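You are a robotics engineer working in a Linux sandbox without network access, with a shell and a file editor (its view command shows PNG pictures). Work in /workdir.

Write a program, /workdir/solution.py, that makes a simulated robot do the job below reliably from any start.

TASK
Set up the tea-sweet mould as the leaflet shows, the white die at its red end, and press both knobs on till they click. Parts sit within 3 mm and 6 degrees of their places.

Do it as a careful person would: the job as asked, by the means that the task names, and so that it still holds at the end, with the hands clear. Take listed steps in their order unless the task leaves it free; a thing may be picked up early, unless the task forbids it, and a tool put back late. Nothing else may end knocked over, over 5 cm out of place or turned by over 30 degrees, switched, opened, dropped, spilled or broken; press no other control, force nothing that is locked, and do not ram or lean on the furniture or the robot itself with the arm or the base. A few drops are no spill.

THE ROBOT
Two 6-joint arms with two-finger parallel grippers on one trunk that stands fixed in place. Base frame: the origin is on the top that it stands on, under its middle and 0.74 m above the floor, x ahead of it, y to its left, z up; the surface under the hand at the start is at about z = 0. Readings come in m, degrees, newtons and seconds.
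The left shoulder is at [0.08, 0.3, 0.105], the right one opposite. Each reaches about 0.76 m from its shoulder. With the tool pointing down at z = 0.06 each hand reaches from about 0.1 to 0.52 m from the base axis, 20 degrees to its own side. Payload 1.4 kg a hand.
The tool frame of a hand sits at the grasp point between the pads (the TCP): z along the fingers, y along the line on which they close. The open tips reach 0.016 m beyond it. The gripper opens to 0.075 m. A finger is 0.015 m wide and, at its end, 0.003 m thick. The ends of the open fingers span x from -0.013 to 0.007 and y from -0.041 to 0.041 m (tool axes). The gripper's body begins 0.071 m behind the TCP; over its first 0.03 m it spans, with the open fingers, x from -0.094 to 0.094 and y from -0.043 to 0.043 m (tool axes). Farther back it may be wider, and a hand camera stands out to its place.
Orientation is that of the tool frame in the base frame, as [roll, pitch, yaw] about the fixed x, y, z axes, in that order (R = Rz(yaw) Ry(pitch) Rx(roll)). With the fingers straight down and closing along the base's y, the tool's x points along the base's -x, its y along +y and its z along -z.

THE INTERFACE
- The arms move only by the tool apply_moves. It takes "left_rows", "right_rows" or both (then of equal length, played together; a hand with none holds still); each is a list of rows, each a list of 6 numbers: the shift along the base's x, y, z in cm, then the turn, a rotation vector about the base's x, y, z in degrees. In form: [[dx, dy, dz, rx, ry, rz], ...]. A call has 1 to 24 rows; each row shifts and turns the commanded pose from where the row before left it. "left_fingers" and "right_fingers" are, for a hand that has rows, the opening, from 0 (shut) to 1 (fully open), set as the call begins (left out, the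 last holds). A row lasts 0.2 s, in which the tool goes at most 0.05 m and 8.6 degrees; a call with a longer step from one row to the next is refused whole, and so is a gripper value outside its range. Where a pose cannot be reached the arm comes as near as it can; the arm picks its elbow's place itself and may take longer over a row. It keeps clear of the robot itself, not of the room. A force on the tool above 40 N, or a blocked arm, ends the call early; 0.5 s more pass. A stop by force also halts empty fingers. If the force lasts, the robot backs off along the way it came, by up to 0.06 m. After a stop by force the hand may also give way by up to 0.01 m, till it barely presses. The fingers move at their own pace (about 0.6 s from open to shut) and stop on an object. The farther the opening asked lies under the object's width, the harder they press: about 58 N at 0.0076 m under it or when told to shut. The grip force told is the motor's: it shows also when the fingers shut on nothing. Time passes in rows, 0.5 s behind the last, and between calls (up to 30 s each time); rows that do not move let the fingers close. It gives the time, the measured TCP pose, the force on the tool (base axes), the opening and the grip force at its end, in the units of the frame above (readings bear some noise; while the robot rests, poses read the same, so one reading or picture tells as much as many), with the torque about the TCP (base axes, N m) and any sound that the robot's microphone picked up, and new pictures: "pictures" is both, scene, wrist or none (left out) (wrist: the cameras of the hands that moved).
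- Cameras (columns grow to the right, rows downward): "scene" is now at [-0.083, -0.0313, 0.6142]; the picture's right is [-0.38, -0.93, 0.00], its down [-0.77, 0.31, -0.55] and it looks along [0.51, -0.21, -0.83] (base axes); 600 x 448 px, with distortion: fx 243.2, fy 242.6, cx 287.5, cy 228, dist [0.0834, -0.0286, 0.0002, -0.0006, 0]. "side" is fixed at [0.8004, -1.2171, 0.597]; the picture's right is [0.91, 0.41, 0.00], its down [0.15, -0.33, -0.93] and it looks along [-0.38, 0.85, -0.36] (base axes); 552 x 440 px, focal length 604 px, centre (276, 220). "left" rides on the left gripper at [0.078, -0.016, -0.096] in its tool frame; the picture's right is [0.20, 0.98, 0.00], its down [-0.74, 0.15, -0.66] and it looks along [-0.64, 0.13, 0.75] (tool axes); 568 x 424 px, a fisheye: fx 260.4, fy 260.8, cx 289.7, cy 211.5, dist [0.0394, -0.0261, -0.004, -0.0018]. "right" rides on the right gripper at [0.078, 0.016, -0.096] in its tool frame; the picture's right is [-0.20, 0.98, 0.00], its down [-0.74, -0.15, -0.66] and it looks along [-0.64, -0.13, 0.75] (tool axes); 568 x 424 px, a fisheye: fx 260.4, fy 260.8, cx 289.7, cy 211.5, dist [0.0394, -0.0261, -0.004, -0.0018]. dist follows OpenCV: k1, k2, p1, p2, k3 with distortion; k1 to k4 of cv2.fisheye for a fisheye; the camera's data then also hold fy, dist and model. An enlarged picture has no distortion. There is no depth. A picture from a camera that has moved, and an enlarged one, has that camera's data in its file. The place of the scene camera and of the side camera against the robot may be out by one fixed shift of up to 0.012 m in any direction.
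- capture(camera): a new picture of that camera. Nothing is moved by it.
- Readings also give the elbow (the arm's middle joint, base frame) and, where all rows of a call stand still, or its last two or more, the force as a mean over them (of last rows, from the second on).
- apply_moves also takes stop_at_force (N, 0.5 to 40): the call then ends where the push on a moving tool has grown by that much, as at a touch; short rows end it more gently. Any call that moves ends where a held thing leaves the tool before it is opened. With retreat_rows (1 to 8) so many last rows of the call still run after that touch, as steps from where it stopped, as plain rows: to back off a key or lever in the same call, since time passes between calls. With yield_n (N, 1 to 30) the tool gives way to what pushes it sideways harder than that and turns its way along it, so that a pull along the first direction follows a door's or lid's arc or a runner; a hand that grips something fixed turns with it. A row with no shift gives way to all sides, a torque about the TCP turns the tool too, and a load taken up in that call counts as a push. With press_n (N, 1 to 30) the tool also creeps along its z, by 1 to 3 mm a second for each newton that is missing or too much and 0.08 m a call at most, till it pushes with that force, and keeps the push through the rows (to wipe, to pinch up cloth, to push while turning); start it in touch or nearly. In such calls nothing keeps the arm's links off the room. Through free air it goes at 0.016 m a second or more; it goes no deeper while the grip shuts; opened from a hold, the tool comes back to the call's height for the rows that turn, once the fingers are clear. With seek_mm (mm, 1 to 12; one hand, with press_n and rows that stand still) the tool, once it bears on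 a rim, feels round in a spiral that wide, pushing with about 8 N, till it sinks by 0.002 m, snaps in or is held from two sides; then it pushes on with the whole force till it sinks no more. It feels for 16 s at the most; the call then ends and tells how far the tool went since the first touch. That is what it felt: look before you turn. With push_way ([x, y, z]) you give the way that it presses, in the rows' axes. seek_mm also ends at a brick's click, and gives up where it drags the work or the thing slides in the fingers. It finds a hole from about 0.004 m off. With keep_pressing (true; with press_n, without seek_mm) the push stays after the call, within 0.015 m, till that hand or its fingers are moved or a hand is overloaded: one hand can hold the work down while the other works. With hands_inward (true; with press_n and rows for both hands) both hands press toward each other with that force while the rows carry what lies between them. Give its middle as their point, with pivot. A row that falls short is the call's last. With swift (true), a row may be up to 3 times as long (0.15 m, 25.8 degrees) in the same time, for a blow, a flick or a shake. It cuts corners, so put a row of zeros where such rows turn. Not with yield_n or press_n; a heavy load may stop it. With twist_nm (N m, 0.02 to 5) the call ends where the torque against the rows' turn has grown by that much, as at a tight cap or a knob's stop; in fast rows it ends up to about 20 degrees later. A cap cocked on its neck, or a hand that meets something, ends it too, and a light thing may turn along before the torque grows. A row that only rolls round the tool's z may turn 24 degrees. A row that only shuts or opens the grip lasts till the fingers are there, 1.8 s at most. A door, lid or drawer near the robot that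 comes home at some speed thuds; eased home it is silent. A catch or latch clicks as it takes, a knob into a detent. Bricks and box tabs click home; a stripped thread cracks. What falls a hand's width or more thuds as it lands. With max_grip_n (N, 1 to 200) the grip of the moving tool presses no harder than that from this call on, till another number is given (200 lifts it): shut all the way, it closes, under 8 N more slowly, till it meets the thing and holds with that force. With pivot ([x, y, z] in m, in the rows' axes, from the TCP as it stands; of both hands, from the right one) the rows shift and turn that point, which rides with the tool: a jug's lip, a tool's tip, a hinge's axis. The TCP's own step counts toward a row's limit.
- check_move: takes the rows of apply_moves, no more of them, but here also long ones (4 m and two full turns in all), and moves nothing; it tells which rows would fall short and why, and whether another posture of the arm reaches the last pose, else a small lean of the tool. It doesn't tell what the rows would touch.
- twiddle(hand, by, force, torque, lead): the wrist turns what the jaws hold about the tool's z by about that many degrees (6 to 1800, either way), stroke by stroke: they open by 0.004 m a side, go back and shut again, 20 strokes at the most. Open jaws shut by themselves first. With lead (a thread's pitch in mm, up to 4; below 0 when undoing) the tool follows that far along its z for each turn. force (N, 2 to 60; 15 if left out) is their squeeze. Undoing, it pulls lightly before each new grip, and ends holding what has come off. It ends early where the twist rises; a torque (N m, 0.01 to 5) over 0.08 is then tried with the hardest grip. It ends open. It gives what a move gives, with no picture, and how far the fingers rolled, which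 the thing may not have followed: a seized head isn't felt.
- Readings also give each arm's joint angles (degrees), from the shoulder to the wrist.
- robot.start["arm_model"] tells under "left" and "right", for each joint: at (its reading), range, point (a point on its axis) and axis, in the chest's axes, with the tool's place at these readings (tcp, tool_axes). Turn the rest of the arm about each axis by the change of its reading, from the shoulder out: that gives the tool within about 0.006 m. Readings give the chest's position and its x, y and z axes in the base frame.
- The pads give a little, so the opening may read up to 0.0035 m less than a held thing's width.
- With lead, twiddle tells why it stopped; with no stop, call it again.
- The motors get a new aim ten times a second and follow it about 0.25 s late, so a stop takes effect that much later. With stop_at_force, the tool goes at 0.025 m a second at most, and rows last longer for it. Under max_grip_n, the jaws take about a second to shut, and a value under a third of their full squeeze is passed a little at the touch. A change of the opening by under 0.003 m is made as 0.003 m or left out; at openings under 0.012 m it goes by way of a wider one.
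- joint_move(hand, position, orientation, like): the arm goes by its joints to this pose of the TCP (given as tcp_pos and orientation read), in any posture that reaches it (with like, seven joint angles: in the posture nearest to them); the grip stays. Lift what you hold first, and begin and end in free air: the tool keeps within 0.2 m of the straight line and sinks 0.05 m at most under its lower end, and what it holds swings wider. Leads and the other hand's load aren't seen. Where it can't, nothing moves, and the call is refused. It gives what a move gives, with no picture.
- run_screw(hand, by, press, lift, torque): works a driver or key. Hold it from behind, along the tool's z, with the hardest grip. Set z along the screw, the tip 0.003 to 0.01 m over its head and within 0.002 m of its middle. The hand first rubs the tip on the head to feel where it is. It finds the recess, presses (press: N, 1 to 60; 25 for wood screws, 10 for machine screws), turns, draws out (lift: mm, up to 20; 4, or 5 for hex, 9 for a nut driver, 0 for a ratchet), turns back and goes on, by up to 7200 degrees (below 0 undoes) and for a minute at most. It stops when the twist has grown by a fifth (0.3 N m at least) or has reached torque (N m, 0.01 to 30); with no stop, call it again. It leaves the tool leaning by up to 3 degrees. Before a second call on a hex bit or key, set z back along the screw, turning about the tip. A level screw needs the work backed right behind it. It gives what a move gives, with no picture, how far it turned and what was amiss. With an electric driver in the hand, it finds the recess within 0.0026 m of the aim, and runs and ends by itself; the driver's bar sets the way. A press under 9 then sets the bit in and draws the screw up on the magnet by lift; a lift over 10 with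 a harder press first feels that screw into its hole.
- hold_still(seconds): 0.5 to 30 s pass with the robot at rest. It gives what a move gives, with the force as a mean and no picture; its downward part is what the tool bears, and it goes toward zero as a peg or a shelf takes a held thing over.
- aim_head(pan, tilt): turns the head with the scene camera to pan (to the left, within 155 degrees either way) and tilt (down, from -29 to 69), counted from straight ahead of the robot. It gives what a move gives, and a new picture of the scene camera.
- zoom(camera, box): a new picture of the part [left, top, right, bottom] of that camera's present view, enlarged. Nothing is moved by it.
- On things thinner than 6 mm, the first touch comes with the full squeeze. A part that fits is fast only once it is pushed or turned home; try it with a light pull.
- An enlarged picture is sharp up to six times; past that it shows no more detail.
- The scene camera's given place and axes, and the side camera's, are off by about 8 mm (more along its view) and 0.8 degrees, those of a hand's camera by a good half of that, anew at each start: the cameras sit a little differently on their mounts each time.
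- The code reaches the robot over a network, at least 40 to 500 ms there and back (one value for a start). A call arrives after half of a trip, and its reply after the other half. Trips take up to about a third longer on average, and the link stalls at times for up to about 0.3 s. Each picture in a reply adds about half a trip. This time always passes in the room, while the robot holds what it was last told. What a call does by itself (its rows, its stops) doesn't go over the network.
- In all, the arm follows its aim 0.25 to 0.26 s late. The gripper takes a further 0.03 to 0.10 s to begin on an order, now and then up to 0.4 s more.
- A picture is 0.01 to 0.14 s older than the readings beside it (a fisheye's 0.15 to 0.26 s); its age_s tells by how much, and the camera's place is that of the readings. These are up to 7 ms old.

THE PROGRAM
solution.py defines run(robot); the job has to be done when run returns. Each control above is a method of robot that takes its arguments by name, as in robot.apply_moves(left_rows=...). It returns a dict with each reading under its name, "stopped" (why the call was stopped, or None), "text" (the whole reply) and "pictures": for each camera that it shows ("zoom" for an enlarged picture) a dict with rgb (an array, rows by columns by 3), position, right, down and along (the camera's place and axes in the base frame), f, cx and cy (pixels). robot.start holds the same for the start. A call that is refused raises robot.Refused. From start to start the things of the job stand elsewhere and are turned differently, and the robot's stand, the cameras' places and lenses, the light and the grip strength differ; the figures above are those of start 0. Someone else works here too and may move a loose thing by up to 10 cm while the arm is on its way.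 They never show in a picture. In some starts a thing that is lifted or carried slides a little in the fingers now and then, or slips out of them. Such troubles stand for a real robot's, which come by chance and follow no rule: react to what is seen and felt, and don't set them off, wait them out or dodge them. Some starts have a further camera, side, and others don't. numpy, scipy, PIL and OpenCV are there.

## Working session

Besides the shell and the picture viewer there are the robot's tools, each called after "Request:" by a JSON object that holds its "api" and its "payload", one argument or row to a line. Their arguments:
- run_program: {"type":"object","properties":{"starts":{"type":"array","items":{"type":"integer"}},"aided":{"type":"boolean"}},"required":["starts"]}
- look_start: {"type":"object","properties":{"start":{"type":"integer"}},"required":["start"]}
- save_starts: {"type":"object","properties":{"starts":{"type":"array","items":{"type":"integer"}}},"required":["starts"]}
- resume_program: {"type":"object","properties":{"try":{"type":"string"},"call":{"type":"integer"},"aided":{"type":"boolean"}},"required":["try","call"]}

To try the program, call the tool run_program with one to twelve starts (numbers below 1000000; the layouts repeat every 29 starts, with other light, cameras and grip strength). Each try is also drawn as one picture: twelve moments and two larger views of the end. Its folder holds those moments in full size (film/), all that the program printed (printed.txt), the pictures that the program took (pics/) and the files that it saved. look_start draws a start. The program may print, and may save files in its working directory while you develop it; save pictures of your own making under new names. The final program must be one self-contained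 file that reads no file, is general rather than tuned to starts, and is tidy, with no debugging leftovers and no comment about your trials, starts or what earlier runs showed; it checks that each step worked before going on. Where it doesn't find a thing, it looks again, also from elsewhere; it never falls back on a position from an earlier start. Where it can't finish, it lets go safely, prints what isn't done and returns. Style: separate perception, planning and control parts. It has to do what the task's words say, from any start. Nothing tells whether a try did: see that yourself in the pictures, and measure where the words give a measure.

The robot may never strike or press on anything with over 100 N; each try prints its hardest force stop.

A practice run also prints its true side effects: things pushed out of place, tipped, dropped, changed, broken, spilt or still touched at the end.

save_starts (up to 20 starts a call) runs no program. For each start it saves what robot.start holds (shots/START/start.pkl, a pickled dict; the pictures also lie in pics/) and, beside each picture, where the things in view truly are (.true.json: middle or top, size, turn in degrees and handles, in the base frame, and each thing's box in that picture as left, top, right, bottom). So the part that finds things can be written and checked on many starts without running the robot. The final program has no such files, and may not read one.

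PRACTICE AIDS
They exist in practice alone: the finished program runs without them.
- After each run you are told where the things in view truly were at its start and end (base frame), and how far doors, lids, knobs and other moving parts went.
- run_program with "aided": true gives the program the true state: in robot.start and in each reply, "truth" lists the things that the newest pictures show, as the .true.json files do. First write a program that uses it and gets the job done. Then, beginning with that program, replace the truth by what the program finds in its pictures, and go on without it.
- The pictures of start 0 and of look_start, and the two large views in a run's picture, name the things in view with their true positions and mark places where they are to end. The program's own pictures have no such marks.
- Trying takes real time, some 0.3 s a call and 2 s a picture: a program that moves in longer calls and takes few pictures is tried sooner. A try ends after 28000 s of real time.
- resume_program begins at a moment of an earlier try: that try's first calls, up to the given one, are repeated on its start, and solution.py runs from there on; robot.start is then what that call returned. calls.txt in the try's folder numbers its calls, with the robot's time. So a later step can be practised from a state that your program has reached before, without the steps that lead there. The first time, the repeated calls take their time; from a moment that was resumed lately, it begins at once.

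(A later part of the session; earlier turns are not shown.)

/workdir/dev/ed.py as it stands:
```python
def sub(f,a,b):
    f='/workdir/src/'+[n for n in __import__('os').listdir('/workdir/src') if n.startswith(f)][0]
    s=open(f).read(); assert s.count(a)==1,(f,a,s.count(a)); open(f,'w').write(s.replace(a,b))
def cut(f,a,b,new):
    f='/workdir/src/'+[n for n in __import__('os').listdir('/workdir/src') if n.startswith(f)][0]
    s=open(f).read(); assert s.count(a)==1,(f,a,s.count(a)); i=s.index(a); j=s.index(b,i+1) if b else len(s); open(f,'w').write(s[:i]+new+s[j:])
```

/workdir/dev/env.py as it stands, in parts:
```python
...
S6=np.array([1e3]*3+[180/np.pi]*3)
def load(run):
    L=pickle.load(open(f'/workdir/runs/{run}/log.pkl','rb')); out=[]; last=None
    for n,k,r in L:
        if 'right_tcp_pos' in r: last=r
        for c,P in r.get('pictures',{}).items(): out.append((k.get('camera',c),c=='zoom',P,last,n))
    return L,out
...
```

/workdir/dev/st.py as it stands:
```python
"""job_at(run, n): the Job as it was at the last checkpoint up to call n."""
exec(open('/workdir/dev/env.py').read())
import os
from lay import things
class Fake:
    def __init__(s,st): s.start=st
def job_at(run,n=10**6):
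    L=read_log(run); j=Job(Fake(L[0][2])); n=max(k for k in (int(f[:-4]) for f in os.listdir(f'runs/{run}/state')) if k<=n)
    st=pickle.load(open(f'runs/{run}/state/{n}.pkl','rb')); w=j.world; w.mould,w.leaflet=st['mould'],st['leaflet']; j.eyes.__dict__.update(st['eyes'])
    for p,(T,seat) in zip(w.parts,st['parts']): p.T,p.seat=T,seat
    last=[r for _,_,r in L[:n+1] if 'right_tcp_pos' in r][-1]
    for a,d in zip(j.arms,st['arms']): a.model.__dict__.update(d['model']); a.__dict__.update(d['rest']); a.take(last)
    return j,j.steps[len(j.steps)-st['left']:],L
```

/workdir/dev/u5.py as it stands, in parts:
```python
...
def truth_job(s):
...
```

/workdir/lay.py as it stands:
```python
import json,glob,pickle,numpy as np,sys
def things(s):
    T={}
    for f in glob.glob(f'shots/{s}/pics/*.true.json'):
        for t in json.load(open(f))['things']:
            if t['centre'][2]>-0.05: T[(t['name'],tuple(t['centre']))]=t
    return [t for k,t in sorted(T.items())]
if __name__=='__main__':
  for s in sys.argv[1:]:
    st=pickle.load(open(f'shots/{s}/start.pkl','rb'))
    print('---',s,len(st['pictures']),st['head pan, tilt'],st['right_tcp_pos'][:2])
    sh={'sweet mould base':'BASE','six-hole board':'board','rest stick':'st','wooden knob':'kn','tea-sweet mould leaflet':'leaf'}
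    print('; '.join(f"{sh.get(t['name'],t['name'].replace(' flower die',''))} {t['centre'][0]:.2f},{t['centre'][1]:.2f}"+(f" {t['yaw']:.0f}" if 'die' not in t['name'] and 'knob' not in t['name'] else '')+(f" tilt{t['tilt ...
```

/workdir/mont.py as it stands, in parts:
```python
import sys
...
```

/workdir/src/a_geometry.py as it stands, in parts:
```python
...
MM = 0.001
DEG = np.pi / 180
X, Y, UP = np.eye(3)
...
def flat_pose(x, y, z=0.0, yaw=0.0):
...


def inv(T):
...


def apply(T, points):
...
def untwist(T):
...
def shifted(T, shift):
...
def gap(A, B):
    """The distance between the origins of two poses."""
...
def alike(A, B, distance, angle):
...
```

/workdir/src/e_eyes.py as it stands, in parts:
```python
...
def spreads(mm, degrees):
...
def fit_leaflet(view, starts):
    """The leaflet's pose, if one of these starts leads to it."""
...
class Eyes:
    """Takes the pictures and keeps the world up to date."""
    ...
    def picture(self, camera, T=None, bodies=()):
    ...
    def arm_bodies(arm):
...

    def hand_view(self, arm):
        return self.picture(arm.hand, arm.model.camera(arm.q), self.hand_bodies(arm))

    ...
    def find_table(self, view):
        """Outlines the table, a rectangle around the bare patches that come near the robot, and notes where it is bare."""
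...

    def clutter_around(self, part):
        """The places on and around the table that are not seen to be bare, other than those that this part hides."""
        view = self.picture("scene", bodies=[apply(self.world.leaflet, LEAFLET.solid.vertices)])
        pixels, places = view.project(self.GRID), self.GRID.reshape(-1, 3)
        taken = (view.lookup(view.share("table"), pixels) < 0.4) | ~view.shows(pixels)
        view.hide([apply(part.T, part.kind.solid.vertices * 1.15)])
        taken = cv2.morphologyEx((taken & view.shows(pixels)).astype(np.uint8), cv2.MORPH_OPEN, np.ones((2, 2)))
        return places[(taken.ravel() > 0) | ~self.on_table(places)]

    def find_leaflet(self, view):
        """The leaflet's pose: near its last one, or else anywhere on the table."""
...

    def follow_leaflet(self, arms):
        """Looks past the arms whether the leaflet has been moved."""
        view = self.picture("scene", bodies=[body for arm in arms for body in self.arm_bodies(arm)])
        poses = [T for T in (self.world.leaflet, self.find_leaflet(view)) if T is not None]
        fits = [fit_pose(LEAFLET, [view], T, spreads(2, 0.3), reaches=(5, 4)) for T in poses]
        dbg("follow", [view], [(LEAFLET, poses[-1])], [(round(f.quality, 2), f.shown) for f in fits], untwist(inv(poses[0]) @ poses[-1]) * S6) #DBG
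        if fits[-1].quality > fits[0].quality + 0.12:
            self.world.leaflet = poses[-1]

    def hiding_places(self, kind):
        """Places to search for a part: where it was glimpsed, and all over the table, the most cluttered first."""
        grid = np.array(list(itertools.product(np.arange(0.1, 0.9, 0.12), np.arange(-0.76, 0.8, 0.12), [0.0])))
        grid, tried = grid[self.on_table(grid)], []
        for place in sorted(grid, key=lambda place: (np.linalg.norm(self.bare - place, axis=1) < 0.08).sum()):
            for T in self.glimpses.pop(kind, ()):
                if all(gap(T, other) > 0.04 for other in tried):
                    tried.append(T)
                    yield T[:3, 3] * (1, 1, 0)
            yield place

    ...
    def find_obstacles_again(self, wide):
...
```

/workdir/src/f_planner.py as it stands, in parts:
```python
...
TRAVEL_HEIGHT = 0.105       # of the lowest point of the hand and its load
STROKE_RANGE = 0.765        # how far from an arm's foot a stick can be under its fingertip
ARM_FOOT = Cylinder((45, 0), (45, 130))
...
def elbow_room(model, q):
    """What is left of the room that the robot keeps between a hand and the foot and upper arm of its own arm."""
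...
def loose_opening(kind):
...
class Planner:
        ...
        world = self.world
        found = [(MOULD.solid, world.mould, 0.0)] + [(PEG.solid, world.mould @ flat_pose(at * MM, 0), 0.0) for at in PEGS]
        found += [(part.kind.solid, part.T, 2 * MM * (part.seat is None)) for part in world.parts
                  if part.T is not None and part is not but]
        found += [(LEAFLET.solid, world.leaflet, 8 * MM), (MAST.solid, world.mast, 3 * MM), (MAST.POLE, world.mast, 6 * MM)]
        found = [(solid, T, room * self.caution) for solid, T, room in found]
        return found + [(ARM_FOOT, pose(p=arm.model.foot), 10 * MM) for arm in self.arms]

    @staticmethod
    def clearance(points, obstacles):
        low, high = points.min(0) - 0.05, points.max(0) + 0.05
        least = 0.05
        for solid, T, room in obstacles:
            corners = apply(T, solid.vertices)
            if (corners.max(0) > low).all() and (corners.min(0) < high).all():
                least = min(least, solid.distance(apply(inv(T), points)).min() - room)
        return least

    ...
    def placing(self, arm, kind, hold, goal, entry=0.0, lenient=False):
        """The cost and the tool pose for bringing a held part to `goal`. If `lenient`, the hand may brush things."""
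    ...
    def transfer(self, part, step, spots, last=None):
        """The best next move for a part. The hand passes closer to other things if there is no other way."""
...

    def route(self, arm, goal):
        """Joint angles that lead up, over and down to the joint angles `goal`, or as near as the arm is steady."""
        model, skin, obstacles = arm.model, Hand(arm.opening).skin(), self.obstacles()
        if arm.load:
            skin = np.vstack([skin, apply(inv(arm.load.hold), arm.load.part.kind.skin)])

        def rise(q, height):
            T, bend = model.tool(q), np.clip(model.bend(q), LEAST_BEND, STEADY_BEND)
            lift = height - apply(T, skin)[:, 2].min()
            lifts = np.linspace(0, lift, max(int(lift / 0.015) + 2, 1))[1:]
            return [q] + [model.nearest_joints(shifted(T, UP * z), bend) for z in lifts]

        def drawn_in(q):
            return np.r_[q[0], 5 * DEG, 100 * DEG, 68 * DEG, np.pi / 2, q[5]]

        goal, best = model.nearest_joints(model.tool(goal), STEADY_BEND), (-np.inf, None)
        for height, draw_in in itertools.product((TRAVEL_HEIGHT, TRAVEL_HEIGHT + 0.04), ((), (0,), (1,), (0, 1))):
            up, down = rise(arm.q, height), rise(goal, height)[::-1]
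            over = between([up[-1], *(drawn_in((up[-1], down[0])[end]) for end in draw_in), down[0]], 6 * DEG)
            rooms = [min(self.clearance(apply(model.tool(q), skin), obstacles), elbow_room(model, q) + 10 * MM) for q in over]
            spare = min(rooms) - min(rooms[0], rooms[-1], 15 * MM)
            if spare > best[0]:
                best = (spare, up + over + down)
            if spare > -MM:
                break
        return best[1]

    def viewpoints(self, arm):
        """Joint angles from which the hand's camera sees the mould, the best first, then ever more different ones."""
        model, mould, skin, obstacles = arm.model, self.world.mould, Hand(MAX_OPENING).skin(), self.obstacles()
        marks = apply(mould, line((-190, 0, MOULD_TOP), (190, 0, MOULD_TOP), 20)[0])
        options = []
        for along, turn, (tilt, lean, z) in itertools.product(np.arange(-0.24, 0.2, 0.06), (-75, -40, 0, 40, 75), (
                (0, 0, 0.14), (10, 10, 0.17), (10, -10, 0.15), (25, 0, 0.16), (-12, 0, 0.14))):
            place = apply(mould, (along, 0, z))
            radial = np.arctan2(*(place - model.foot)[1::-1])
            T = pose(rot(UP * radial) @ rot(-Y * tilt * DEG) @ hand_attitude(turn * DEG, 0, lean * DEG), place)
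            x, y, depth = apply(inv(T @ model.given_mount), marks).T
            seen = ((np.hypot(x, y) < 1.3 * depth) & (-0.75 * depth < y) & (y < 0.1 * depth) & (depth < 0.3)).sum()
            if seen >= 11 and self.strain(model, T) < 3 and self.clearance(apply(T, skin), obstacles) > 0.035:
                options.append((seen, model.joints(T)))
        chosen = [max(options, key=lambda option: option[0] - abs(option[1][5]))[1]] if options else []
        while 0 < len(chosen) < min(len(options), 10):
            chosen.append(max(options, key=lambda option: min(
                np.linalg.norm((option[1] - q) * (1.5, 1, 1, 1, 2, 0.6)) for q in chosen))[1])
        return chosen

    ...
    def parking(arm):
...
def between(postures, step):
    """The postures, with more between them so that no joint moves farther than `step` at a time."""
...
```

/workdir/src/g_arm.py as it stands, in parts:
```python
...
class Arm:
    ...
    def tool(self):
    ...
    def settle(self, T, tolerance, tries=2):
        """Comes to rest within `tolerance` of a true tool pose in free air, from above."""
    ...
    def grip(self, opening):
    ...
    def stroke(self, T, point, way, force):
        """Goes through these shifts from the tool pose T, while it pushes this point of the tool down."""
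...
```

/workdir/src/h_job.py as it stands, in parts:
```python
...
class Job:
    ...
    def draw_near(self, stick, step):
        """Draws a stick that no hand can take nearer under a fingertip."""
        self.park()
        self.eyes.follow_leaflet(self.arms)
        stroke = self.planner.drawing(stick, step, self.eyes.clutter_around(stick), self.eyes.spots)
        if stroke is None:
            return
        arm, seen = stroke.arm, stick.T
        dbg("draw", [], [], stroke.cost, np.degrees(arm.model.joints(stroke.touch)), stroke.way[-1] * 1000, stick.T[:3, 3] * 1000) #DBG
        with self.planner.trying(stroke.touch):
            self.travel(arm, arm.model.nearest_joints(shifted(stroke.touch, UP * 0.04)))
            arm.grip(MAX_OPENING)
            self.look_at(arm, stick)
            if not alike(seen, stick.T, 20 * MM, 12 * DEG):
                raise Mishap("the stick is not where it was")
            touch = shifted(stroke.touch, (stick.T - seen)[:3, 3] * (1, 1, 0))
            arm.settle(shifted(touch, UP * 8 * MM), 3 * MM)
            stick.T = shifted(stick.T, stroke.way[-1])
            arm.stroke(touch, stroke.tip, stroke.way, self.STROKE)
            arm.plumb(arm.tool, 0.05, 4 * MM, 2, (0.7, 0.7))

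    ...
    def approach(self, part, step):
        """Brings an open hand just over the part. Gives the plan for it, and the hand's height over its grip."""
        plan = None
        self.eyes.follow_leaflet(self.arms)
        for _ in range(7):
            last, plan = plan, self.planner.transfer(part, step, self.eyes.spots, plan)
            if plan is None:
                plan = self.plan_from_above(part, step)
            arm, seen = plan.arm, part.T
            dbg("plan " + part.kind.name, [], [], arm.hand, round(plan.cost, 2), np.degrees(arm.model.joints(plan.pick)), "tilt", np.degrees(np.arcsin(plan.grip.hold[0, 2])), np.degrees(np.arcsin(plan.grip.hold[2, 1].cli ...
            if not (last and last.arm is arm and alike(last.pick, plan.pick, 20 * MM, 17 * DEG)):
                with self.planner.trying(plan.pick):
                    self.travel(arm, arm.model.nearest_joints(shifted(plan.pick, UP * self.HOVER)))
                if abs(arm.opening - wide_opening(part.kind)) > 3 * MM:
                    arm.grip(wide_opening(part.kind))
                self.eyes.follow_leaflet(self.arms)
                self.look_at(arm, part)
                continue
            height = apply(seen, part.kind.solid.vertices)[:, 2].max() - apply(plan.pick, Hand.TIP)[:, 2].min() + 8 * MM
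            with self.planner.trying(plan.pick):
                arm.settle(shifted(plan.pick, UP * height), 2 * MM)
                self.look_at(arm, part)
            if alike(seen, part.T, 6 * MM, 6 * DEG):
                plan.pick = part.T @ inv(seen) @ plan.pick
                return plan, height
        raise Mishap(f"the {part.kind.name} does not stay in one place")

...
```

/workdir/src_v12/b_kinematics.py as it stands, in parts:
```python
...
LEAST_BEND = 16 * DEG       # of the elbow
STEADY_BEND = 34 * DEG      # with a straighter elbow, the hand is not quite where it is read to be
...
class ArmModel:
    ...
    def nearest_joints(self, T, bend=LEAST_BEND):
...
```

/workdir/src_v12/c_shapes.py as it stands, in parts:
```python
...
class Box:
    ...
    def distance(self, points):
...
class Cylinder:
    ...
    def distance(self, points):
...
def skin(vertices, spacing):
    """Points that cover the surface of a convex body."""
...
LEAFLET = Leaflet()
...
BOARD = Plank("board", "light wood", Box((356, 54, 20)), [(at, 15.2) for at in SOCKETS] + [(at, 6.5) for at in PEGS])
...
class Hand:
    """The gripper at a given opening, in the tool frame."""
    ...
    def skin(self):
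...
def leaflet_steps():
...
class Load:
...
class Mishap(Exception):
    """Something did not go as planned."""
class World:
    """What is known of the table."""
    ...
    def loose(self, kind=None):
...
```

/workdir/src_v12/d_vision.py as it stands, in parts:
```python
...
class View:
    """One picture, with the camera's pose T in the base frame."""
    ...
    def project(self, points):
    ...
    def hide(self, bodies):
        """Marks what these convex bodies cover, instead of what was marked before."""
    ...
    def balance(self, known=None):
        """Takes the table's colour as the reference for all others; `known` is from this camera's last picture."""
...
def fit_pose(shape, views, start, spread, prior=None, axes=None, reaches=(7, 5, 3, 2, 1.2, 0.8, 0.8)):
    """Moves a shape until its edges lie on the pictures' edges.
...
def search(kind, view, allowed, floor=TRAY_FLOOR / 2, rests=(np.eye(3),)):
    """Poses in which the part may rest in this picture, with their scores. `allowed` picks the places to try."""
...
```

View /workdir/v/m1.png

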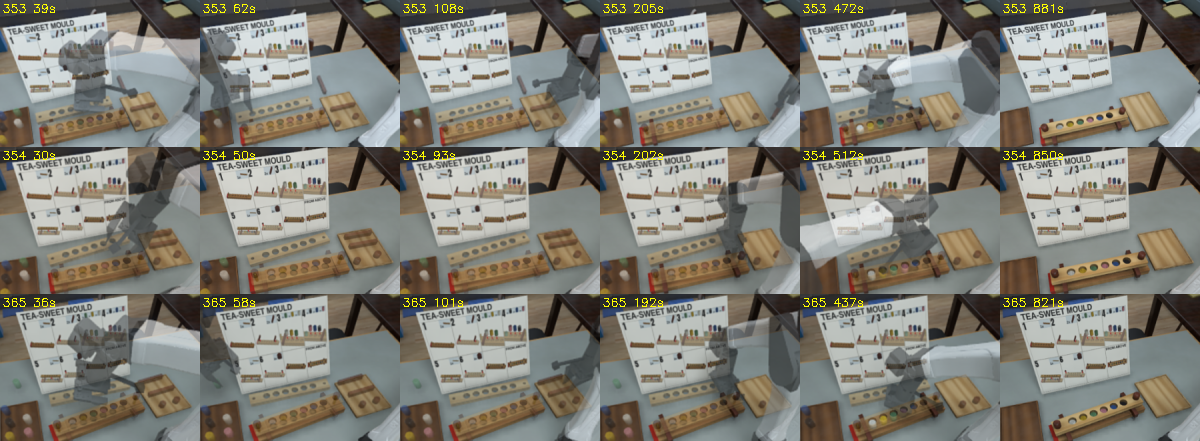

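```bash
cd /workdir; python - <<'E'
s=open('dev/leaf.py').read().split("    Ts=[]")[0]+'''    with contextlib.redirect_stdout(io.StringIO()):
        v=View(dict(m,rgb=a[...,::-1].copy())); v.balance(); e=Eyes(None,World(leaflet_steps())); e.find_table(v)
        hits=[T for _,T in search(LEAFLET,v,e.on_table,0.)[:3]]
        T=fit_leaflet(v,[H@flat_pose(x,0,0,y*DEG) for H in hits for x in(-.06,0,.06) for y in (-12,0,12)])
    s=int(d.split('start')[1]); A,B=(cv2.GaussianBlur(cv2.cvtColor(i,cv2.COLOR_BGR2GRAY),(0,0),1.) for i in (a,b)); o=[]
    for x in (-.12,.12):
        p=apply(T,(x,.09,.16)); c=v.project(p).round().astype(int); k=np.linalg.norm(p-v.eye)/m['f']*1e3
        B2=cv2.copyMakeBorder(B,60,60,60,60,0); R=cv2.matchTemplate(B2[c[1]:c[1]+120,c[0]:c[0]+120],A[c[1]-20:c[1]+20,c[0]-20:c[0]+20],cv2.TM_CCOEFF_NORMED)
        o.append((np.linalg.norm(np.array(np.unravel_index(R.argmax(),R.shape))-40)*k,R.max()))
    if max(x for x,_ in o)>4: out.append(f'{s}(L{s%29}) '+'/'.join(f'{x:.0f}({q:.1f})' for x,q in o))
  print(n,len(glob.glob(f'runs/{n}_*')),'tries; moved:',', '.join(out),flush=True)
'''
open('dev/leaf.py','w').write(s)
E
timeout 570 python dev/leaf.py 046 044 041 038 037 2>&1 | tail -12
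cat > dev/q29.py <<'E'
exec(open('/workdir/dev/st.py').read())
j,left,L=job_at('046_start352',0+min(int(f[:-4]) for f in os.listdir('runs/046_start352/state'))); P=j.planner; arm=j.arms[1]; m=arm.model
for name,c,yaw in (('265',(.579,.073),-45),('381',(.581,.066),-45),('352',(.588,.066),-46)):
    j.world.leaflet=flat_pose(*c,0,yaw*DEG)@flat_pose(0,-.0965); arm.q=P.parking(arm); arm.opening=.075
    path=P.route(arm,P.viewpoints(arm)[0]); sk=Hand(.075).skin(); o=[]
    for q in between(path,4*DEG):
        d=LEAFLET.solid.distance(apply(inv(j.world.leaflet)@m.tool(q),sk)); 
        if d.min()<.03: o.append((round(q[0]/DEG),round(d.min()*1e3),(sk[d.argmin()]*1e3).round().tolist()))
    print(name,np.degrees(path[len(path)//2]),o)
E
python dev/q29.py | cut -c1-900
```

```text
046 3 tries; moved: 265(L4) 121(0.7)/71(0.6), 381(L4) 60(0.9)/37(0.8)
044 12 tries; moved: 374(L26) 8(1.0)/7(1.0), 381(L4) 69(0.9)/39(0.8)
041 12 tries; moved: 
038 12 tries; moved: 323(L4) 57(1.0)/38(0.8), 337(L18) 63(0.9)/38(0.8), 345(L26) 17(1.0)/12(1.0)
037 12 tries; moved: 
265 [ 22.85   6.28  96.55  72.46  90.61 -49.82] [(6, 23, [-94.0, 38.0, -52.0]), (8, 8, [-94.0, 66.0, -52.0]), (11, -5, [-94.0, 66.0, -52.0]), (14, 4, [-86.0, 66.0, -55.0]), (17, 10, [-54.0, 56.0, -39.0]), (20, 15, [-37.0, 50.0, -25.0]), (23, 20, [-26.0, 44.0, -8.0]), (26, 20, [-10.0, 40.0, 10.0]), (29, 22, [2.0, 40.0, 14.0])]
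381 [ 22.85   6.28  96.55  72.46  90.61 -49.82] [(6, 29, [-94.0, 38.0, -52.0]), (8, 15, [-94.0, 66.0, -52.0]), (11, 1, [-94.0, 66.0, -52.0]), (14, 1, [-86.0, 66.0, -55.0]), (17, 8, [-63.0, 66.0, -52.0]), (20, 15, [-44.0, 54.0, -32.0]), (23, 20, [-29.0, 44.0, -12.0]), (26, 22, [-16.0, 40.0, 3.0]), (29, 23, [-6.0, 40.0, 16.0]), (31, 28, [7.0, 40.0, 16.0])]
352 [ 22.85   6.28  96.55  72.46  90.61 -49.82] [(8, 21, [-94.0, 66.0, -52.0]), (11, 6, [-94.0, 66.0, -52.0]), (14, 9, [-86.0, 66.0, -55.0]), (17, 16, [-63.0, 66.0, -52.0]), (20, 22, [-44.0, 52.0, -28.0]), (23, 26, [-27.0, 44.0, -9.0]), (26, 28, [-13.0, 40.0, 7.0])]
```

```bash
cd /workdir; cat dev/u5.py; cat lay.py | head -30; ls shots | tr '\n' ' '
```

```text
exec(open('/workdir/dev/env.py').read())
from lay import things
class Fake:
    def __init__(s,st): s.start=st
def truth_job(s):
    st=pickle.load(open(f'shots/{s}/start.pkl','rb')); j=Job(Fake(st)); w=j.world
    for t in things(s):
        n=t['name']; T=flat_pose(*t['centre'],t['yaw']*DEG)
        if 'base' in n: w.mould=levelled(T)
        elif 'leaflet' in n: w.leaflet=levelled(T)@flat_pose(0,-.0965)
        elif 'tray' not in n:
            k=STICK if 'stick' in n else KNOB if 'knob' in n else BOARD if 'board' in n else DIES[DIE_ORDER.index(n.split()[0])]
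            free=[p for p in w.loose(k) if p.T is None]
            if free: free[0].T=T@flat_pose(0,0,0,np.pi/2*(k is STICK))
    if w.leaflet is None: w.leaflet=w.mould@flat_pose(0,.22)
    return j
if __name__=='__main__':
  spots=np.array([(x,y,0) for x in np.arange(.1,.22,.01) for y in np.arange(-.2,.1,.01)]+[(x,y,0) for x in np.arange(.2,.4,.01) for y in np.arange(-.62,-.55,.01)])
  for s in sys.argv[1:]:
    j=truth_job(s); t0=time.time(); out=[len(j.planner.viewpoints(a)) for a in j.arms]
    for step in j.steps:
        ps=[p for p in j.world.loose(step.kind) if p.T is not None]
        if not ps: out.append('?'); continue
        p=min(ps,key=lambda p:gap(p.T,j.world.mould@step.seat)); txt=''
        for _ in range(3):
            pl=j.planner.transfer(p,step,spots)
            if pl is None: txt+=f'NONE{p.T[:2,3]}'; break
            txt+=f"{pl.arm.hand[0]}{np.degrees(np.arcsin(pl.grip.carried[0,2])):.0f}{f"X" if abs(pl.grip.hold[1,1])<.999 else ""}({pl.cost:.0f})"
            if pl.spot is None: break
            p.T=pl.spot; txt+='>'
        out.append(txt); p.seat=step.seat; j.world.move_mould(j.world.mould)
    print(s,*out,f'{time.time()-t0:.0f}s')
import json,glob,pickle,numpy as np,sys
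def things(s):
    T={}
    for f in glob.glob(f'shots/{s}/pics/*.true.json'):
        for t in json.load(open(f))['things']:
            if t['centre'][2]>-0.05: T[(t['name'],tuple(t['centre']))]=t
    return [t for k,t in sorted(T.items())]
if __name__=='__main__':
  for s in sys.argv[1:]:
    st=pickle.load(open(f'shots/{s}/start.pkl','rb'))
    print('---',s,len(st['pictures']),st['head pan, tilt'],st['right_tcp_pos'][:2])
    sh={'sweet mould base':'BASE','six-hole board':'board','rest stick':'st','wooden knob':'kn','tea-sweet mould leaflet':'leaf'}
    print('; '.join(f"{sh.get(t['name'],t['name'].replace(' flower die',''))} {t['centre'][0]:.2f},{t['centre'][1]:.2f}"+(f" {t['yaw']:.0f}" if 'die' not in t['name'] and 'knob' not in t['name'] else '')+(f" tilt{t['tilt']}" if t['tilt'] else '') for t in things(s) if 'tray' not in t['name']))
0 1 10 1004 11 12 13 14 15 16 17 18 19 2 20 21 22 23 24 25 26 27 28 29 3 350 352 381 4 5 6 62 7 8 9 
```

```bash
cd /workdir; cat > dev/q30.py <<'E'
"""Least distance between the hand (and load) and the leaflet on all routes of a job that is planned from the truth."""
argv=__import__('sys').argv[1:]; __name__='x'; exec(open('/workdir/dev/u5.py').read())
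import multiprocessing,io,contextlib
spots=np.array([(x,y,0) for x in np.arange(.1,.22,.01) for y in np.arange(-.2,.1,.01)]+[(x,y,0) for x in np.arange(.2,.4,.01) for y in np.arange(-.62,-.55,.01)])
def one(s):
    j=truth_job(s); P=j.planner; w=j.world; out=[]; t0=time.time(); length=[0]
    for a in j.arms: a.q=P.parking(a)
    active=[None]
    def go(arm,q,tag):
        if active[0] not in (None,arm): o=active[0]; active[0]=None; go(o,P.parking(o),'park')
        active[0]=arm
        try: path=between(P.route(arm,q),2*DEG)
        except Mishap: out.append(f'{tag}-{arm.hand[0]}:REFUSED'); arm.q=q; return
        sk=Hand(arm.opening).skin(); length[0]+=len(path)
        if arm.load: sk=np.vstack([sk,apply(inv(arm.load.hold),arm.load.part.kind.skin)])
        d=np.array([LEAFLET.solid.distance(apply(inv(w.leaflet)@arm.model.tool(x),sk)).min() for x in path]); k=d.argmin()
        e=min(elbow_room(arm.model,x) for x in path)
        if d[k]<.022: out.append(f'{tag}-{arm.hand[0]}:{d[k]*1e3:.0f}@{k/len(d):.1f}')
        if e<-.004: out.append(f'{tag}-elbow{e*1e3:.0f}')
        arm.q=path[-1]
    for a in j.arms:
        for k,q in enumerate(P.viewpoints(a)[:6]): go(a,q,f'v{k}')
    for step in j.steps:
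        ps=[p for p in w.loose(step.kind) if p.T is not None]
        if not ps: continue
        p=min(ps,key=lambda p:gap(p.T,w.mould@step.seat)); n=step.kind.name.split()[0]
        for _ in range(3):
            pl=P.transfer(p,step,spots)
            if pl is None: break
            a=pl.arm; go(a,a.model.nearest_joints(shifted(pl.pick,UP*.065)),'to '+n); a.q=a.model.nearest_joints(pl.pick); a.opening=step.kind.width; a.load=Load(p,pl.grip.carried); p.T=None
            goal=w.mould@step.seat if pl.spot is None else pl.spot; off=UP*(step.entry+.02) if pl.spot is None else UP*.025
            if step.kind is BOARD and pl.spot is None: off=off+UP*.01-w.mould[:3,1]*.085
            T=P.placing(a,step.kind,a.load.hold,goal,step.entry,True)[1]
            if T is not None: go(a,a.model.nearest_joints(shifted(T,off)),'carry '+n); a.q=a.model.nearest_joints(shifted(T,UP*.05))
            a.load=None; a.opening=loose_opening(step.kind); p.T=goal
            if pl.spot is None: break
        w.settle(p,step.seat)
    go(active[0],P.parking(active[0]),'park')
    print(s,' '.join(out),f'[{length[0]} steps, {time.time()-t0:.0f}s]',flush=True)
import builtins; sys.modules['x']=type(sys)('x'); sys.modules['x'].one=one
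with multiprocessing.get_context('fork').Pool(2) as p: p.map(one,[int(a) for a in argv] or range(29),1)
E
timeout 575 python dev/q30.py 2>&1 | grep -v "^\[" | cut -c1-260
```

```text
1 carry stick-r:16@0.0 [1976 steps, 8s]
0 carry stick-r:17@0.0 carry green-l:21@0.0 [2113 steps, 12s]
2  [2040 steps, 10s]
3 v0-l:7@0.5 park-l:5@0.5 [2056 steps, 16s]
4 v0-l:-3@0.4 park-l:-4@0.5 [1779 steps, 19s]
5  [1909 steps, 10s]
6  [2003 steps, 10s]
7 carry green-r:21@0.0 [1982 steps, 10s]
8 carry green-l:9@0.0 [2015 steps, 12s]
9 to blue-l:7@1.0 carry blue-l:15@0.0 [2262 steps, 17s]
10  [2001 steps, 9s]
11 carry stick-r:11@0.0 [1925 steps, 7s]
12  [1916 steps, 9s]
13  [1946 steps, 8s]
14 carry green-l:20@0.0 carry board-r:19@0.0 [1823 steps, 8s]
15  [2008 steps, 9s]
16 carry green-l:20@0.0 [2133 steps, 14s]
17 to green-l:18@0.9 carry board-r:18@0.0 [2103 steps, 10s]
19 carry green-l:11@0.0 [2002 steps, 14s]
18 v0-l:8@0.5 park-l:10@0.5 carry stick-r:20@0.0 [2211 steps, 15s]
20 to green-l:21@0.8 [2017 steps, 10s]
21 v0-l:7@0.5 park-l:14@0.6 [2160 steps, 15s]
22  [1866 steps, 11s]
23  [1964 steps, 10s]
24  [1995 steps, 8s]
25  [1879 steps, 8s]
26 v0-l:-3@0.5 park-l:6@0.5 park-l:15@0.5 [2268 steps, 16s]
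27 to green-l:20@1.0 carry green-l:12@0.0 [2082 steps, 12s]
28 carry blue-l:21@0.0 [1978 steps, 8s]
```

```bash
cd /workdir; cat > /tmp/t.py <<'E'
__name__='x'; exec(open('/workdir/dev/u5.py').read())
j=truth_job(4); m=j.arms[1].model; sk=Hand(.075).skin()
for p in ((5,100,68),(-10,108,76),(-15,110,80),(-20,112,82),(-22,114,80),(-25,114,84),(-30,114,85)):
    o=[]
    for roll in (-110,-50,0,50,110):
        q=np.radians((0,*p,90,roll)); P=apply(m.tool(q),sk)-m.foot; o.append((round(P[:,0].min()*1e3),round(P[:,0].max()*1e3),round(P[:,2].min()*1e3)))
        q[2]=max(q[2],115.1*DEG); o[-1]+=(round(elbow_room(m,q)*1e3),)
    print(p,o)
E
python /tmp/t.py
```

```text
(5, 100, 68) [(238, 397, 105, 134), (192, 400, 100, 104), (160, 368, 102, 49), (192, 400, 100, 124), (238, 397, 105, 134)]
(-10, 108, 76) [(164, 323, 133, 105), (120, 326, 129, 91), (88, 294, 130, 33), (120, 326, 129, 96), (164, 323, 133, 105)]
(-15, 110, 80) [(137, 296, 141, 95), (93, 299, 138, 85), (61, 267, 139, 26), (93, 299, 138, 86), (137, 296, 141, 95)]
(-20, 112, 82) [(116, 275, 148, 90), (71, 278, 143, 78), (39, 245, 145, 23), (71, 277, 143, 78), (115, 275, 148, 90)]
(-22, 114, 80) [(113, 272, 144, 94), (67, 275, 139, 84), (35, 243, 141, 26), (67, 275, 139, 84), (113, 272, 144, 94)]
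(-25, 114, 84) [(94, 253, 152, 87), (49, 256, 147, 68), (17, 224, 148, 20), (49, 256, 147, 68), (94, 253, 152, 87)]
(-30, 114, 85) [(79, 238, 163, 86), (31, 241, 156, 62), (-1, 209, 158, 19), (31, 241, 156, 62), (79, 238, 163, 86)]
```

```bash
cd /workdir/dev; cat > /tmp/e.py <<'E'
from ed import *
sub('f_',"STROKE_RANGE =","DRAWN_IN = np.radians(((5, 100, 68, 90), (-15, 110, 80, 90)))      # an arm's middle joints, to swing past things\nSTROKE_RANGE =")
cut('f_',"    def route(self, arm, goal):","    def viewpoints",'''    def route(self, arm, goal):
        """Joint angles that lead up, over and down to the joint angles `goal`, or as near as the arm is steady."""
        model, skin = arm.model, Hand(arm.opening).skin()
        obstacles = [(solid, T, room + 18 * MM * (solid is LEAFLET.solid)) for solid, T, room in self.obstacles()]
        if arm.load:
            skin = np.vstack([skin, apply(inv(arm.load.hold), arm.load.part.kind.skin)])

        def rise(q, height):
            T, bend = model.tool(q), np.clip(model.bend(q), LEAST_BEND, STEADY_BEND)
            lift = height - apply(T, skin)[:, 2].min()
            lifts = np.linspace(0, lift, max(int(lift / 0.015) + 2, 1))[1:]
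            return [q] + [model.nearest_joints(shifted(T, UP * z), bend) for z in lifts]

        goal, best = model.nearest_joints(model.tool(goal), STEADY_BEND), (-np.inf, None)
        detours = [(None, ())] + list(itertools.product(DRAWN_IN, ((0,), (1,), (0, 1))))
        for height, (middle, ends) in itertools.product((TRAVEL_HEIGHT, TRAVEL_HEIGHT + 0.04), detours):
            up, down = rise(arm.q, height), rise(goal, height)[::-1]
            stops = [np.r_[q[0], middle, q[5]] for end, q in enumerate((up[-1], down[0])) if end in ends]
            over = between([up[-1], *stops, down[0]], 4 * DEG)
            rooms = [min(self.clearance(apply(model.tool(q), skin), obstacles), elbow_room(model, q) + 10 * MM) for q in over]
            spare = min(rooms) - min(rooms[0], rooms[-1], 15 * MM)
            if spare > best[0]:
                best = (spare, up + over + down)
            if spare > -MM:
                break
        dbg("tight route", [], [], best[0] * 1000) if best[0] < -5 * MM else 0 #DBG
        return best[1]

''')
E
PYTHONPATH=. python /tmp/e.py; cd ..; timeout 575 python dev/q30.py 2>&1 | cut -c1-260
```

```text
1 carry stick-r:16@0.0 [1982 steps, 8s]
0 carry stick-r:17@0.0 carry green-l:21@0.0 [2097 steps, 12s]
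2  [2074 steps, 10s]
3  [2026 steps, 18s]
4  [1766 steps, 19s]
5  [1921 steps, 11s]
6  [2021 steps, 10s]
7 carry green-r:21@0.0 [1950 steps, 10s]
8 carry green-l:9@0.0 [1990 steps, 12s]
9 to blue-l:7@1.0 carry blue-l:15@0.0 [2255 steps, 18s]
10  [2018 steps, 10s]
11 carry stick-r:11@0.0 [1950 steps, 9s]
12  [1925 steps, 11s]
13  [1924 steps, 10s]
14 carry green-l:20@0.0 carry board-r:19@0.0 [1852 steps, 10s]
15  [1988 steps, 11s]
16 carry green-l:20@0.0 [2137 steps, 13s]
17 carry board-r:18@0.0 [2138 steps, 10s]
18 carry stick-r:20@0.0 [2187 steps, 16s]
19 carry green-l:11@0.0 [1999 steps, 14s]
20  [2078 steps, 10s]
21  [2147 steps, 15s]
22  [1850 steps, 13s]
23  [1975 steps, 11s]
24  [1966 steps, 10s]
25  [1926 steps, 10s]
26  [2260 steps, 17s]
27 to green-l:20@1.0 carry green-l:12@0.0 [2131 steps, 14s]
28 carry blue-l:21@0.0 [1990 steps, 10s]
```

```bash
cd /workdir/dev; cat > /tmp/e.py <<'E'
from ed import *
cut('e_',"    def follow_leaflet(self, arms):","    def hiding_places","")
cut('e_',"    @staticmethod\n    def arm_bodies(arm):","    def hand_view(self","")
sub('h_',"        plan = None\n        self.eyes.follow_leaflet(self.arms)\n","        plan = None\n")
sub('h_',"                self.eyes.follow_leaflet(self.arms)\n                self.look_at","                self.look_at")
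sub('h_',"        self.eyes.follow_leaflet(self.arms)\n","")
cut('e_',"    def clutter_around(self, part):","        pixels, places",'''    def clutter_around(self, part):
        """The places on and around the table that are not seen to be bare, other than those that this part hides."""
        view = self.picture("scene")
        self.find_obstacles_again(view)
        view.hide([apply(self.world.leaflet, LEAFLET.solid.vertices)])
''')
cut('h_',"            if not alike(seen, stick.T, 20 * MM, 12 * DEG):","            arm.stroke(",'''            shift = (stick.T - seen)[:3, 3] * (1, 1, 0)
            if np.linalg.norm(shift) > 20 * MM or abs(stick.T[:3, 0] @ seen[:3, 0]) < np.cos(12 * DEG):
                raise Mishap("the stick is not where it was")
            touch, stick.T = shifted(stroke.touch, shift), shifted(seen, shift + stroke.way[-1])
            arm.settle(shifted(touch, UP * 8 * MM), 3 * MM)
''')
E
PYTHONPATH=. python /tmp/e.py; cd ..; cat > dev/q31.py <<'E'
exec(open('/workdir/dev/env.py').read())
import json,os,multiprocessing
def dbg(*a,**k): pass
def meta(p): return {k:np.array(v) if isinstance(v,list) else v for k,v in json.load(open(p[:-3]+'json')).items()}
def qual(v,T): return fit_pose(LEAFLET,[v],T,spreads((3,3,15),.5),reaches=(7,5)).quality
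def one(p):
    v=View(dict(meta(p),rgb=cv2.imread(p)[...,::-1].copy())); v.balance(); e=Eyes(None,World(leaflet_steps())); e.find_table(v)
    t=time.time(); T=e.find_leaflet(v); t=time.time()-t
    hits=[T for _,T in search(LEAFLET,v,e.on_table,0.)[:3]]
    B=fit_leaflet(v,[H@flat_pose(x,y,0,a*DEG) for H in hits for x in(-.06,0,.06) for y in (0,) for a in (-12,0,12)]+([] if T is None else [T]))
    if T is None or B is None or gap(T,B)>.008 or qual(v,T)<.62: print(p[5:],None if T is None else round(qual(v,T),2),None if B is None else round(qual(v,B),2),'' if T is None or B is None else (untwist(inv(B)@T)*S6)[[0,1,5]],'' if B is None else [(untwist(inv(B)@H)*S6)[[0,1,5]].round() for H in hits[:2]],flush=True)
    return t
P=[]; seen=set()
for d in sorted(glob.glob('runs/*'))[::-1]:
    s=d.split('start')[1]
    if d<'runs/015' or s in seen: continue
    S=sorted([p for p in glob.glob(d+'/pics/*scene.png') if '/000_' not in p],key=lambda p:int(os.path.basename(p).split('_')[0]))
    if len(S)>1 and int(os.path.basename(S[1]).split('_')[0])<8: P.append(S[1]); seen.add(s)
with multiprocessing.get_context('fork').Pool(2) as p: T=p.map(one,P,1)
print(len(P),np.mean(T))
E
timeout 575 python dev/q31.py 2>&1 | cut -c1-220
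```

```text
046_start381/pics/004_scene.png None 0.62  [array([ 656., -252.,  -91.]), array([109.,   5.,   1.])]
044_start374/pics/004_scene.png 0.59 0.59 [0. 0. 0.] [array([ 618., -255.,  -93.]), array([ 3.,  3., -1.])]
046_start265/pics/004_scene.png 0.48 0.48 [1.63 0.25 0.24] [array([ 657., -242.,  -91.]), array([-57., -79.,  -3.])]
044_start368/pics/004_scene.png 0.58 0.58 [-0.   -0.01  0.  ] [array([ 7.,  1., -2.]), array([-102.,  238.,   -2.])]
044_start365/pics/004_scene.png 0.62 0.62 [0. 0. 0.] [array([1., 5., 0.]), array([245., 148.,  44.])]
044_start360/pics/004_scene.png 0.51 0.51 [ 0.04 -0.    0.01] [array([14., 11.,  1.]), array([249., 105.,  53.])]
043_start340/pics/004_scene.png 0.59 0.59 [0.   0.02 0.01] [array([ 644., -226.,  -89.]), array([13.,  7., -1.])]
041_start366/pics/004_scene.png 0.46 0.47 [ 0.01 -0.02  0.  ] [array([ 632., -216.,  -84.]), array([-1., 10., -4.])]
041_start356/pics/004_scene.png 0.52 0.52 [-14.06   0.     0.05] [array([-11.,  10.,  -1.]), array([223., 129.,   3.])]
041_start357/pics/004_scene.png 0.6 0.61 [ 0. -0.  0.] [array([ 593., -216.,  -89.]), array([ 6.,  8., -1.])]
041_start355/pics/004_scene.png 0.42 0.42 [0.03 0.   0.01] [array([ 2., 47., -2.]), array([-238.,  218.,  -86.])]
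041_start354/pics/004_scene.png 0.49 0.49 [-0.03  0.02 -0.01] [array([33., 42.,  2.]), array([-217.,  101.,  -62.])]
041_start353/pics/004_scene.png 0.46 0.46 [0. 0. 0.] [array([ 6., 10., -2.]), array([-11., -89.,  -6.])]
040_start308/pics/004_scene.png 0.49 0.48 [-0.01  0.01 -0.  ] [array([ 646., -211.,  -80.]), array([-4.,  7., -4.])]
038_start345/pics/004_scene.png 0.55 0.53 [-0.    0.01 -0.  ] [array([ 639., -241.,  -94.]), array([ 8., 12., -2.])]
039_start342/pics/004_scene.png 0.55 0.55 [-0.01 -0.   -0.  ] [array([11.,  2.,  1.]), array([232., 124.,   1.])]
038_start325/pics/004_scene.png 0.52 0.52 [0.   0.02 0.  ] [array([ 4.,  2., -3.]), array([-231.,  228.,  -83.])]
038_start324/pics/004_scene.png 0.55 0.55 [0. 0. 0.] [array([ 2.,  7., -2.]), array([ -4., -82.,  -2.])]
038_start323/pics/004_scene.png 0.48 0.49 [ 0. -0.  0.] [array([12.,  4., -0.]), array([ 678., -243.,  -88.])]
037_start320/pics/004_scene.png 0.61 0.6 [ 0.   -0.03  0.  ] [array([1., 8., 1.]), array([-212.,  171.,  -59.])]
037_start304/pics/004_scene.png 0.58 0.58 [-0.01  0.    0.  ] [array([ 3., 11., -2.]), array([332., 251.,  10.])]
035_start1041/pics/004_scene.png None None  
035_start1037/pics/004_scene.png 0.53 0.53 [0. 0. 0.] [array([ 5., -1.,  1.]), array([219., 134.,   1.])]
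035_start1027/pics/004_scene.png 0.48 0.5 [-0.04 -0.03 -0.02] [array([-7., -6.,  1.]), array([324., 190.,   1.])]
035_start1024/pics/004_scene.png 0.45 0.45 [ 0.01  0.02 -0.  ] [array([ 603., -199.,  -89.]), array([10., 19., -1.])]
033_start266/pics/004_scene.png 0.37 0.37 [0. 0. 0.] [array([-17.,  65.,   1.]), array([ 494., -282.,   85.])]
033_start262/pics/004_scene.png 0.86 0.86 [ 9.24 -0.03 -0.06] [array([ 3., 10.,  0.]), array([232., 124.,   0.])]
023_start284/pics/004_scene.png 0.57 0.57 [0.02 0.06 0.01] [array([-0., -5.,  1.]), array([344., 145.,  -7.])]
023_start278/pics/004_scene.png 0.61 0.61 [-0.01 -0.02 -0.01] [array([ 1.,  9., -2.]), array([-109.,  249.,    2.])]
021_start259/pics/004_scene.png 0.55 0.55 [ 0.01 -0.01  0.  ] [array([-13.,   9.,  -6.]), array([  18., -131.,   10.])]
021_start257/pics/004_scene.png 0.6 0.6 [0. 0. 0.] [array([ 1.,  9., -1.]), array([-19., -69.,  -5.])]
021_start255/pics/004_scene.png 0.43 0.43 [ 0. -0.  0.] [array([-13., -15.,  -5.]), array([ 608., -128.,  -97.])]
021_start254/pics/004_scene.png 0.54 0.54 [0. 0. 0.] [array([ 2.,  3., -2.]), array([-179.,  193.,  -38.])]
021_start249/pics/004_scene.png 0.61 0.61 [ 0.18 -0.27  0.08] [array([4., 7., 2.]), array([353., 238.,  -2.])]
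021_start242/pics/004_scene.png 0.55 0.55 [-0.    0.01 -0.  ] [array([ 8., 10.,  1.]), array([-500.,  128.,    9.])]
021_start235/pics/004_scene.png 0.44 0.44 [-0.01 -0.    0.  ] [array([ 611., -290.,  -95.]), array([ 6.,  3., -3.])]
021_start234/pics/004_scene.png 0.54 0.54 [-0.02 -0.01 -0.01] [array([-6., 10., -1.]), array([187., 208., 179.])]
021_start233/pics/004_scene.png 0.48 0.48 [ 0.02 -0.02 -0.01] [array([-15.,  11.,   1.]), array([212., 129.,  -3.])]
020_start213/pics/004_scene.png 0.55 0.55 [-0.  0. -0.] [array([9., 3., 2.]), array([336., 253.,  10.])]
018_start191/pics/004_scene.png 0.46 0.53 [  2.69 -18.07   0.75] [array([ 7., 20.,  1.]), array([260., 153.,  -3.])]
018_start186/pics/004_scene.png 0.55 0.55 [-0.02  0.02 -0.01] [array([ 8.,  4., -0.]), array([-614., -256.,  -88.])]
018_start180/pics/004_scene.png 0.59 0.58 [0.   0.02 0.01] [array([ 4., -2., -2.]), array([355., 216.,  -2.])]
018_start179/pics/004_scene.png 0.83 0.83 [-8.56  0.13  0.06] [array([-7., -3.,  1.]), array([340., 189.,  -3.])]
016_start171/pics/004_scene.png 0.56 0.56 [0. 0. 0.] [array([ 625., -256.,  -94.]), array([-21.,  -6.,  -6.])]
016_start164/pics/004_scene.png 0.59 0.59 [ 0. -0.  0.] [array([-5., 39., -4.]), array([-152.,  266.,  176.])]
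015_start137/pics/004_scene.png 0.57 0.56 [ 0.01  0.1  -0.01] [array([-13.,   1.,  -3.]), array([ 602., -233.,  -87.])]
015_start131/pics/004_scene.png 0.48 0.48 [-0.01 -0.01 -0.  ] [array([-2.,  0.,  1.]), array([-220.,  133.,  -83.])]
122 2.0687609950049977
```

```bash
cd /workdir; ls; wc -l src/*.py; cat dev/stop.txt; diff -rq src src_v12
```

```text
build.py
dev
lay.py
mont.py
pics
runs
shots
solution.py
solution_final_037.py
solution_final_041.py
solution_final_044.py
src
src_v1
src_v10
src_v11
src_v12
src_v2
src_v3
src_v4
src_v5
src_v6
src_v7
src_v8
src_v9
start0
v
   120 src/a_geometry.py
   105 src/b_kinematics.py
   405 src/c_shapes.py
   281 src/d_vision.py
   484 src/e_eyes.py
   483 src/f_planner.py
   150 src/g_arm.py
   478 src/h_job.py
  2506 total
9
Files src/a_geometry.py and src_v12/a_geometry.py differ
Files src/e_eyes.py and src_v12/e_eyes.py differ
Files src/f_planner.py and src_v12/f_planner.py differ
Files src/g_arm.py and src_v12/g_arm.py differ
Files src/h_job.py and src_v12/h_job.py differ
```

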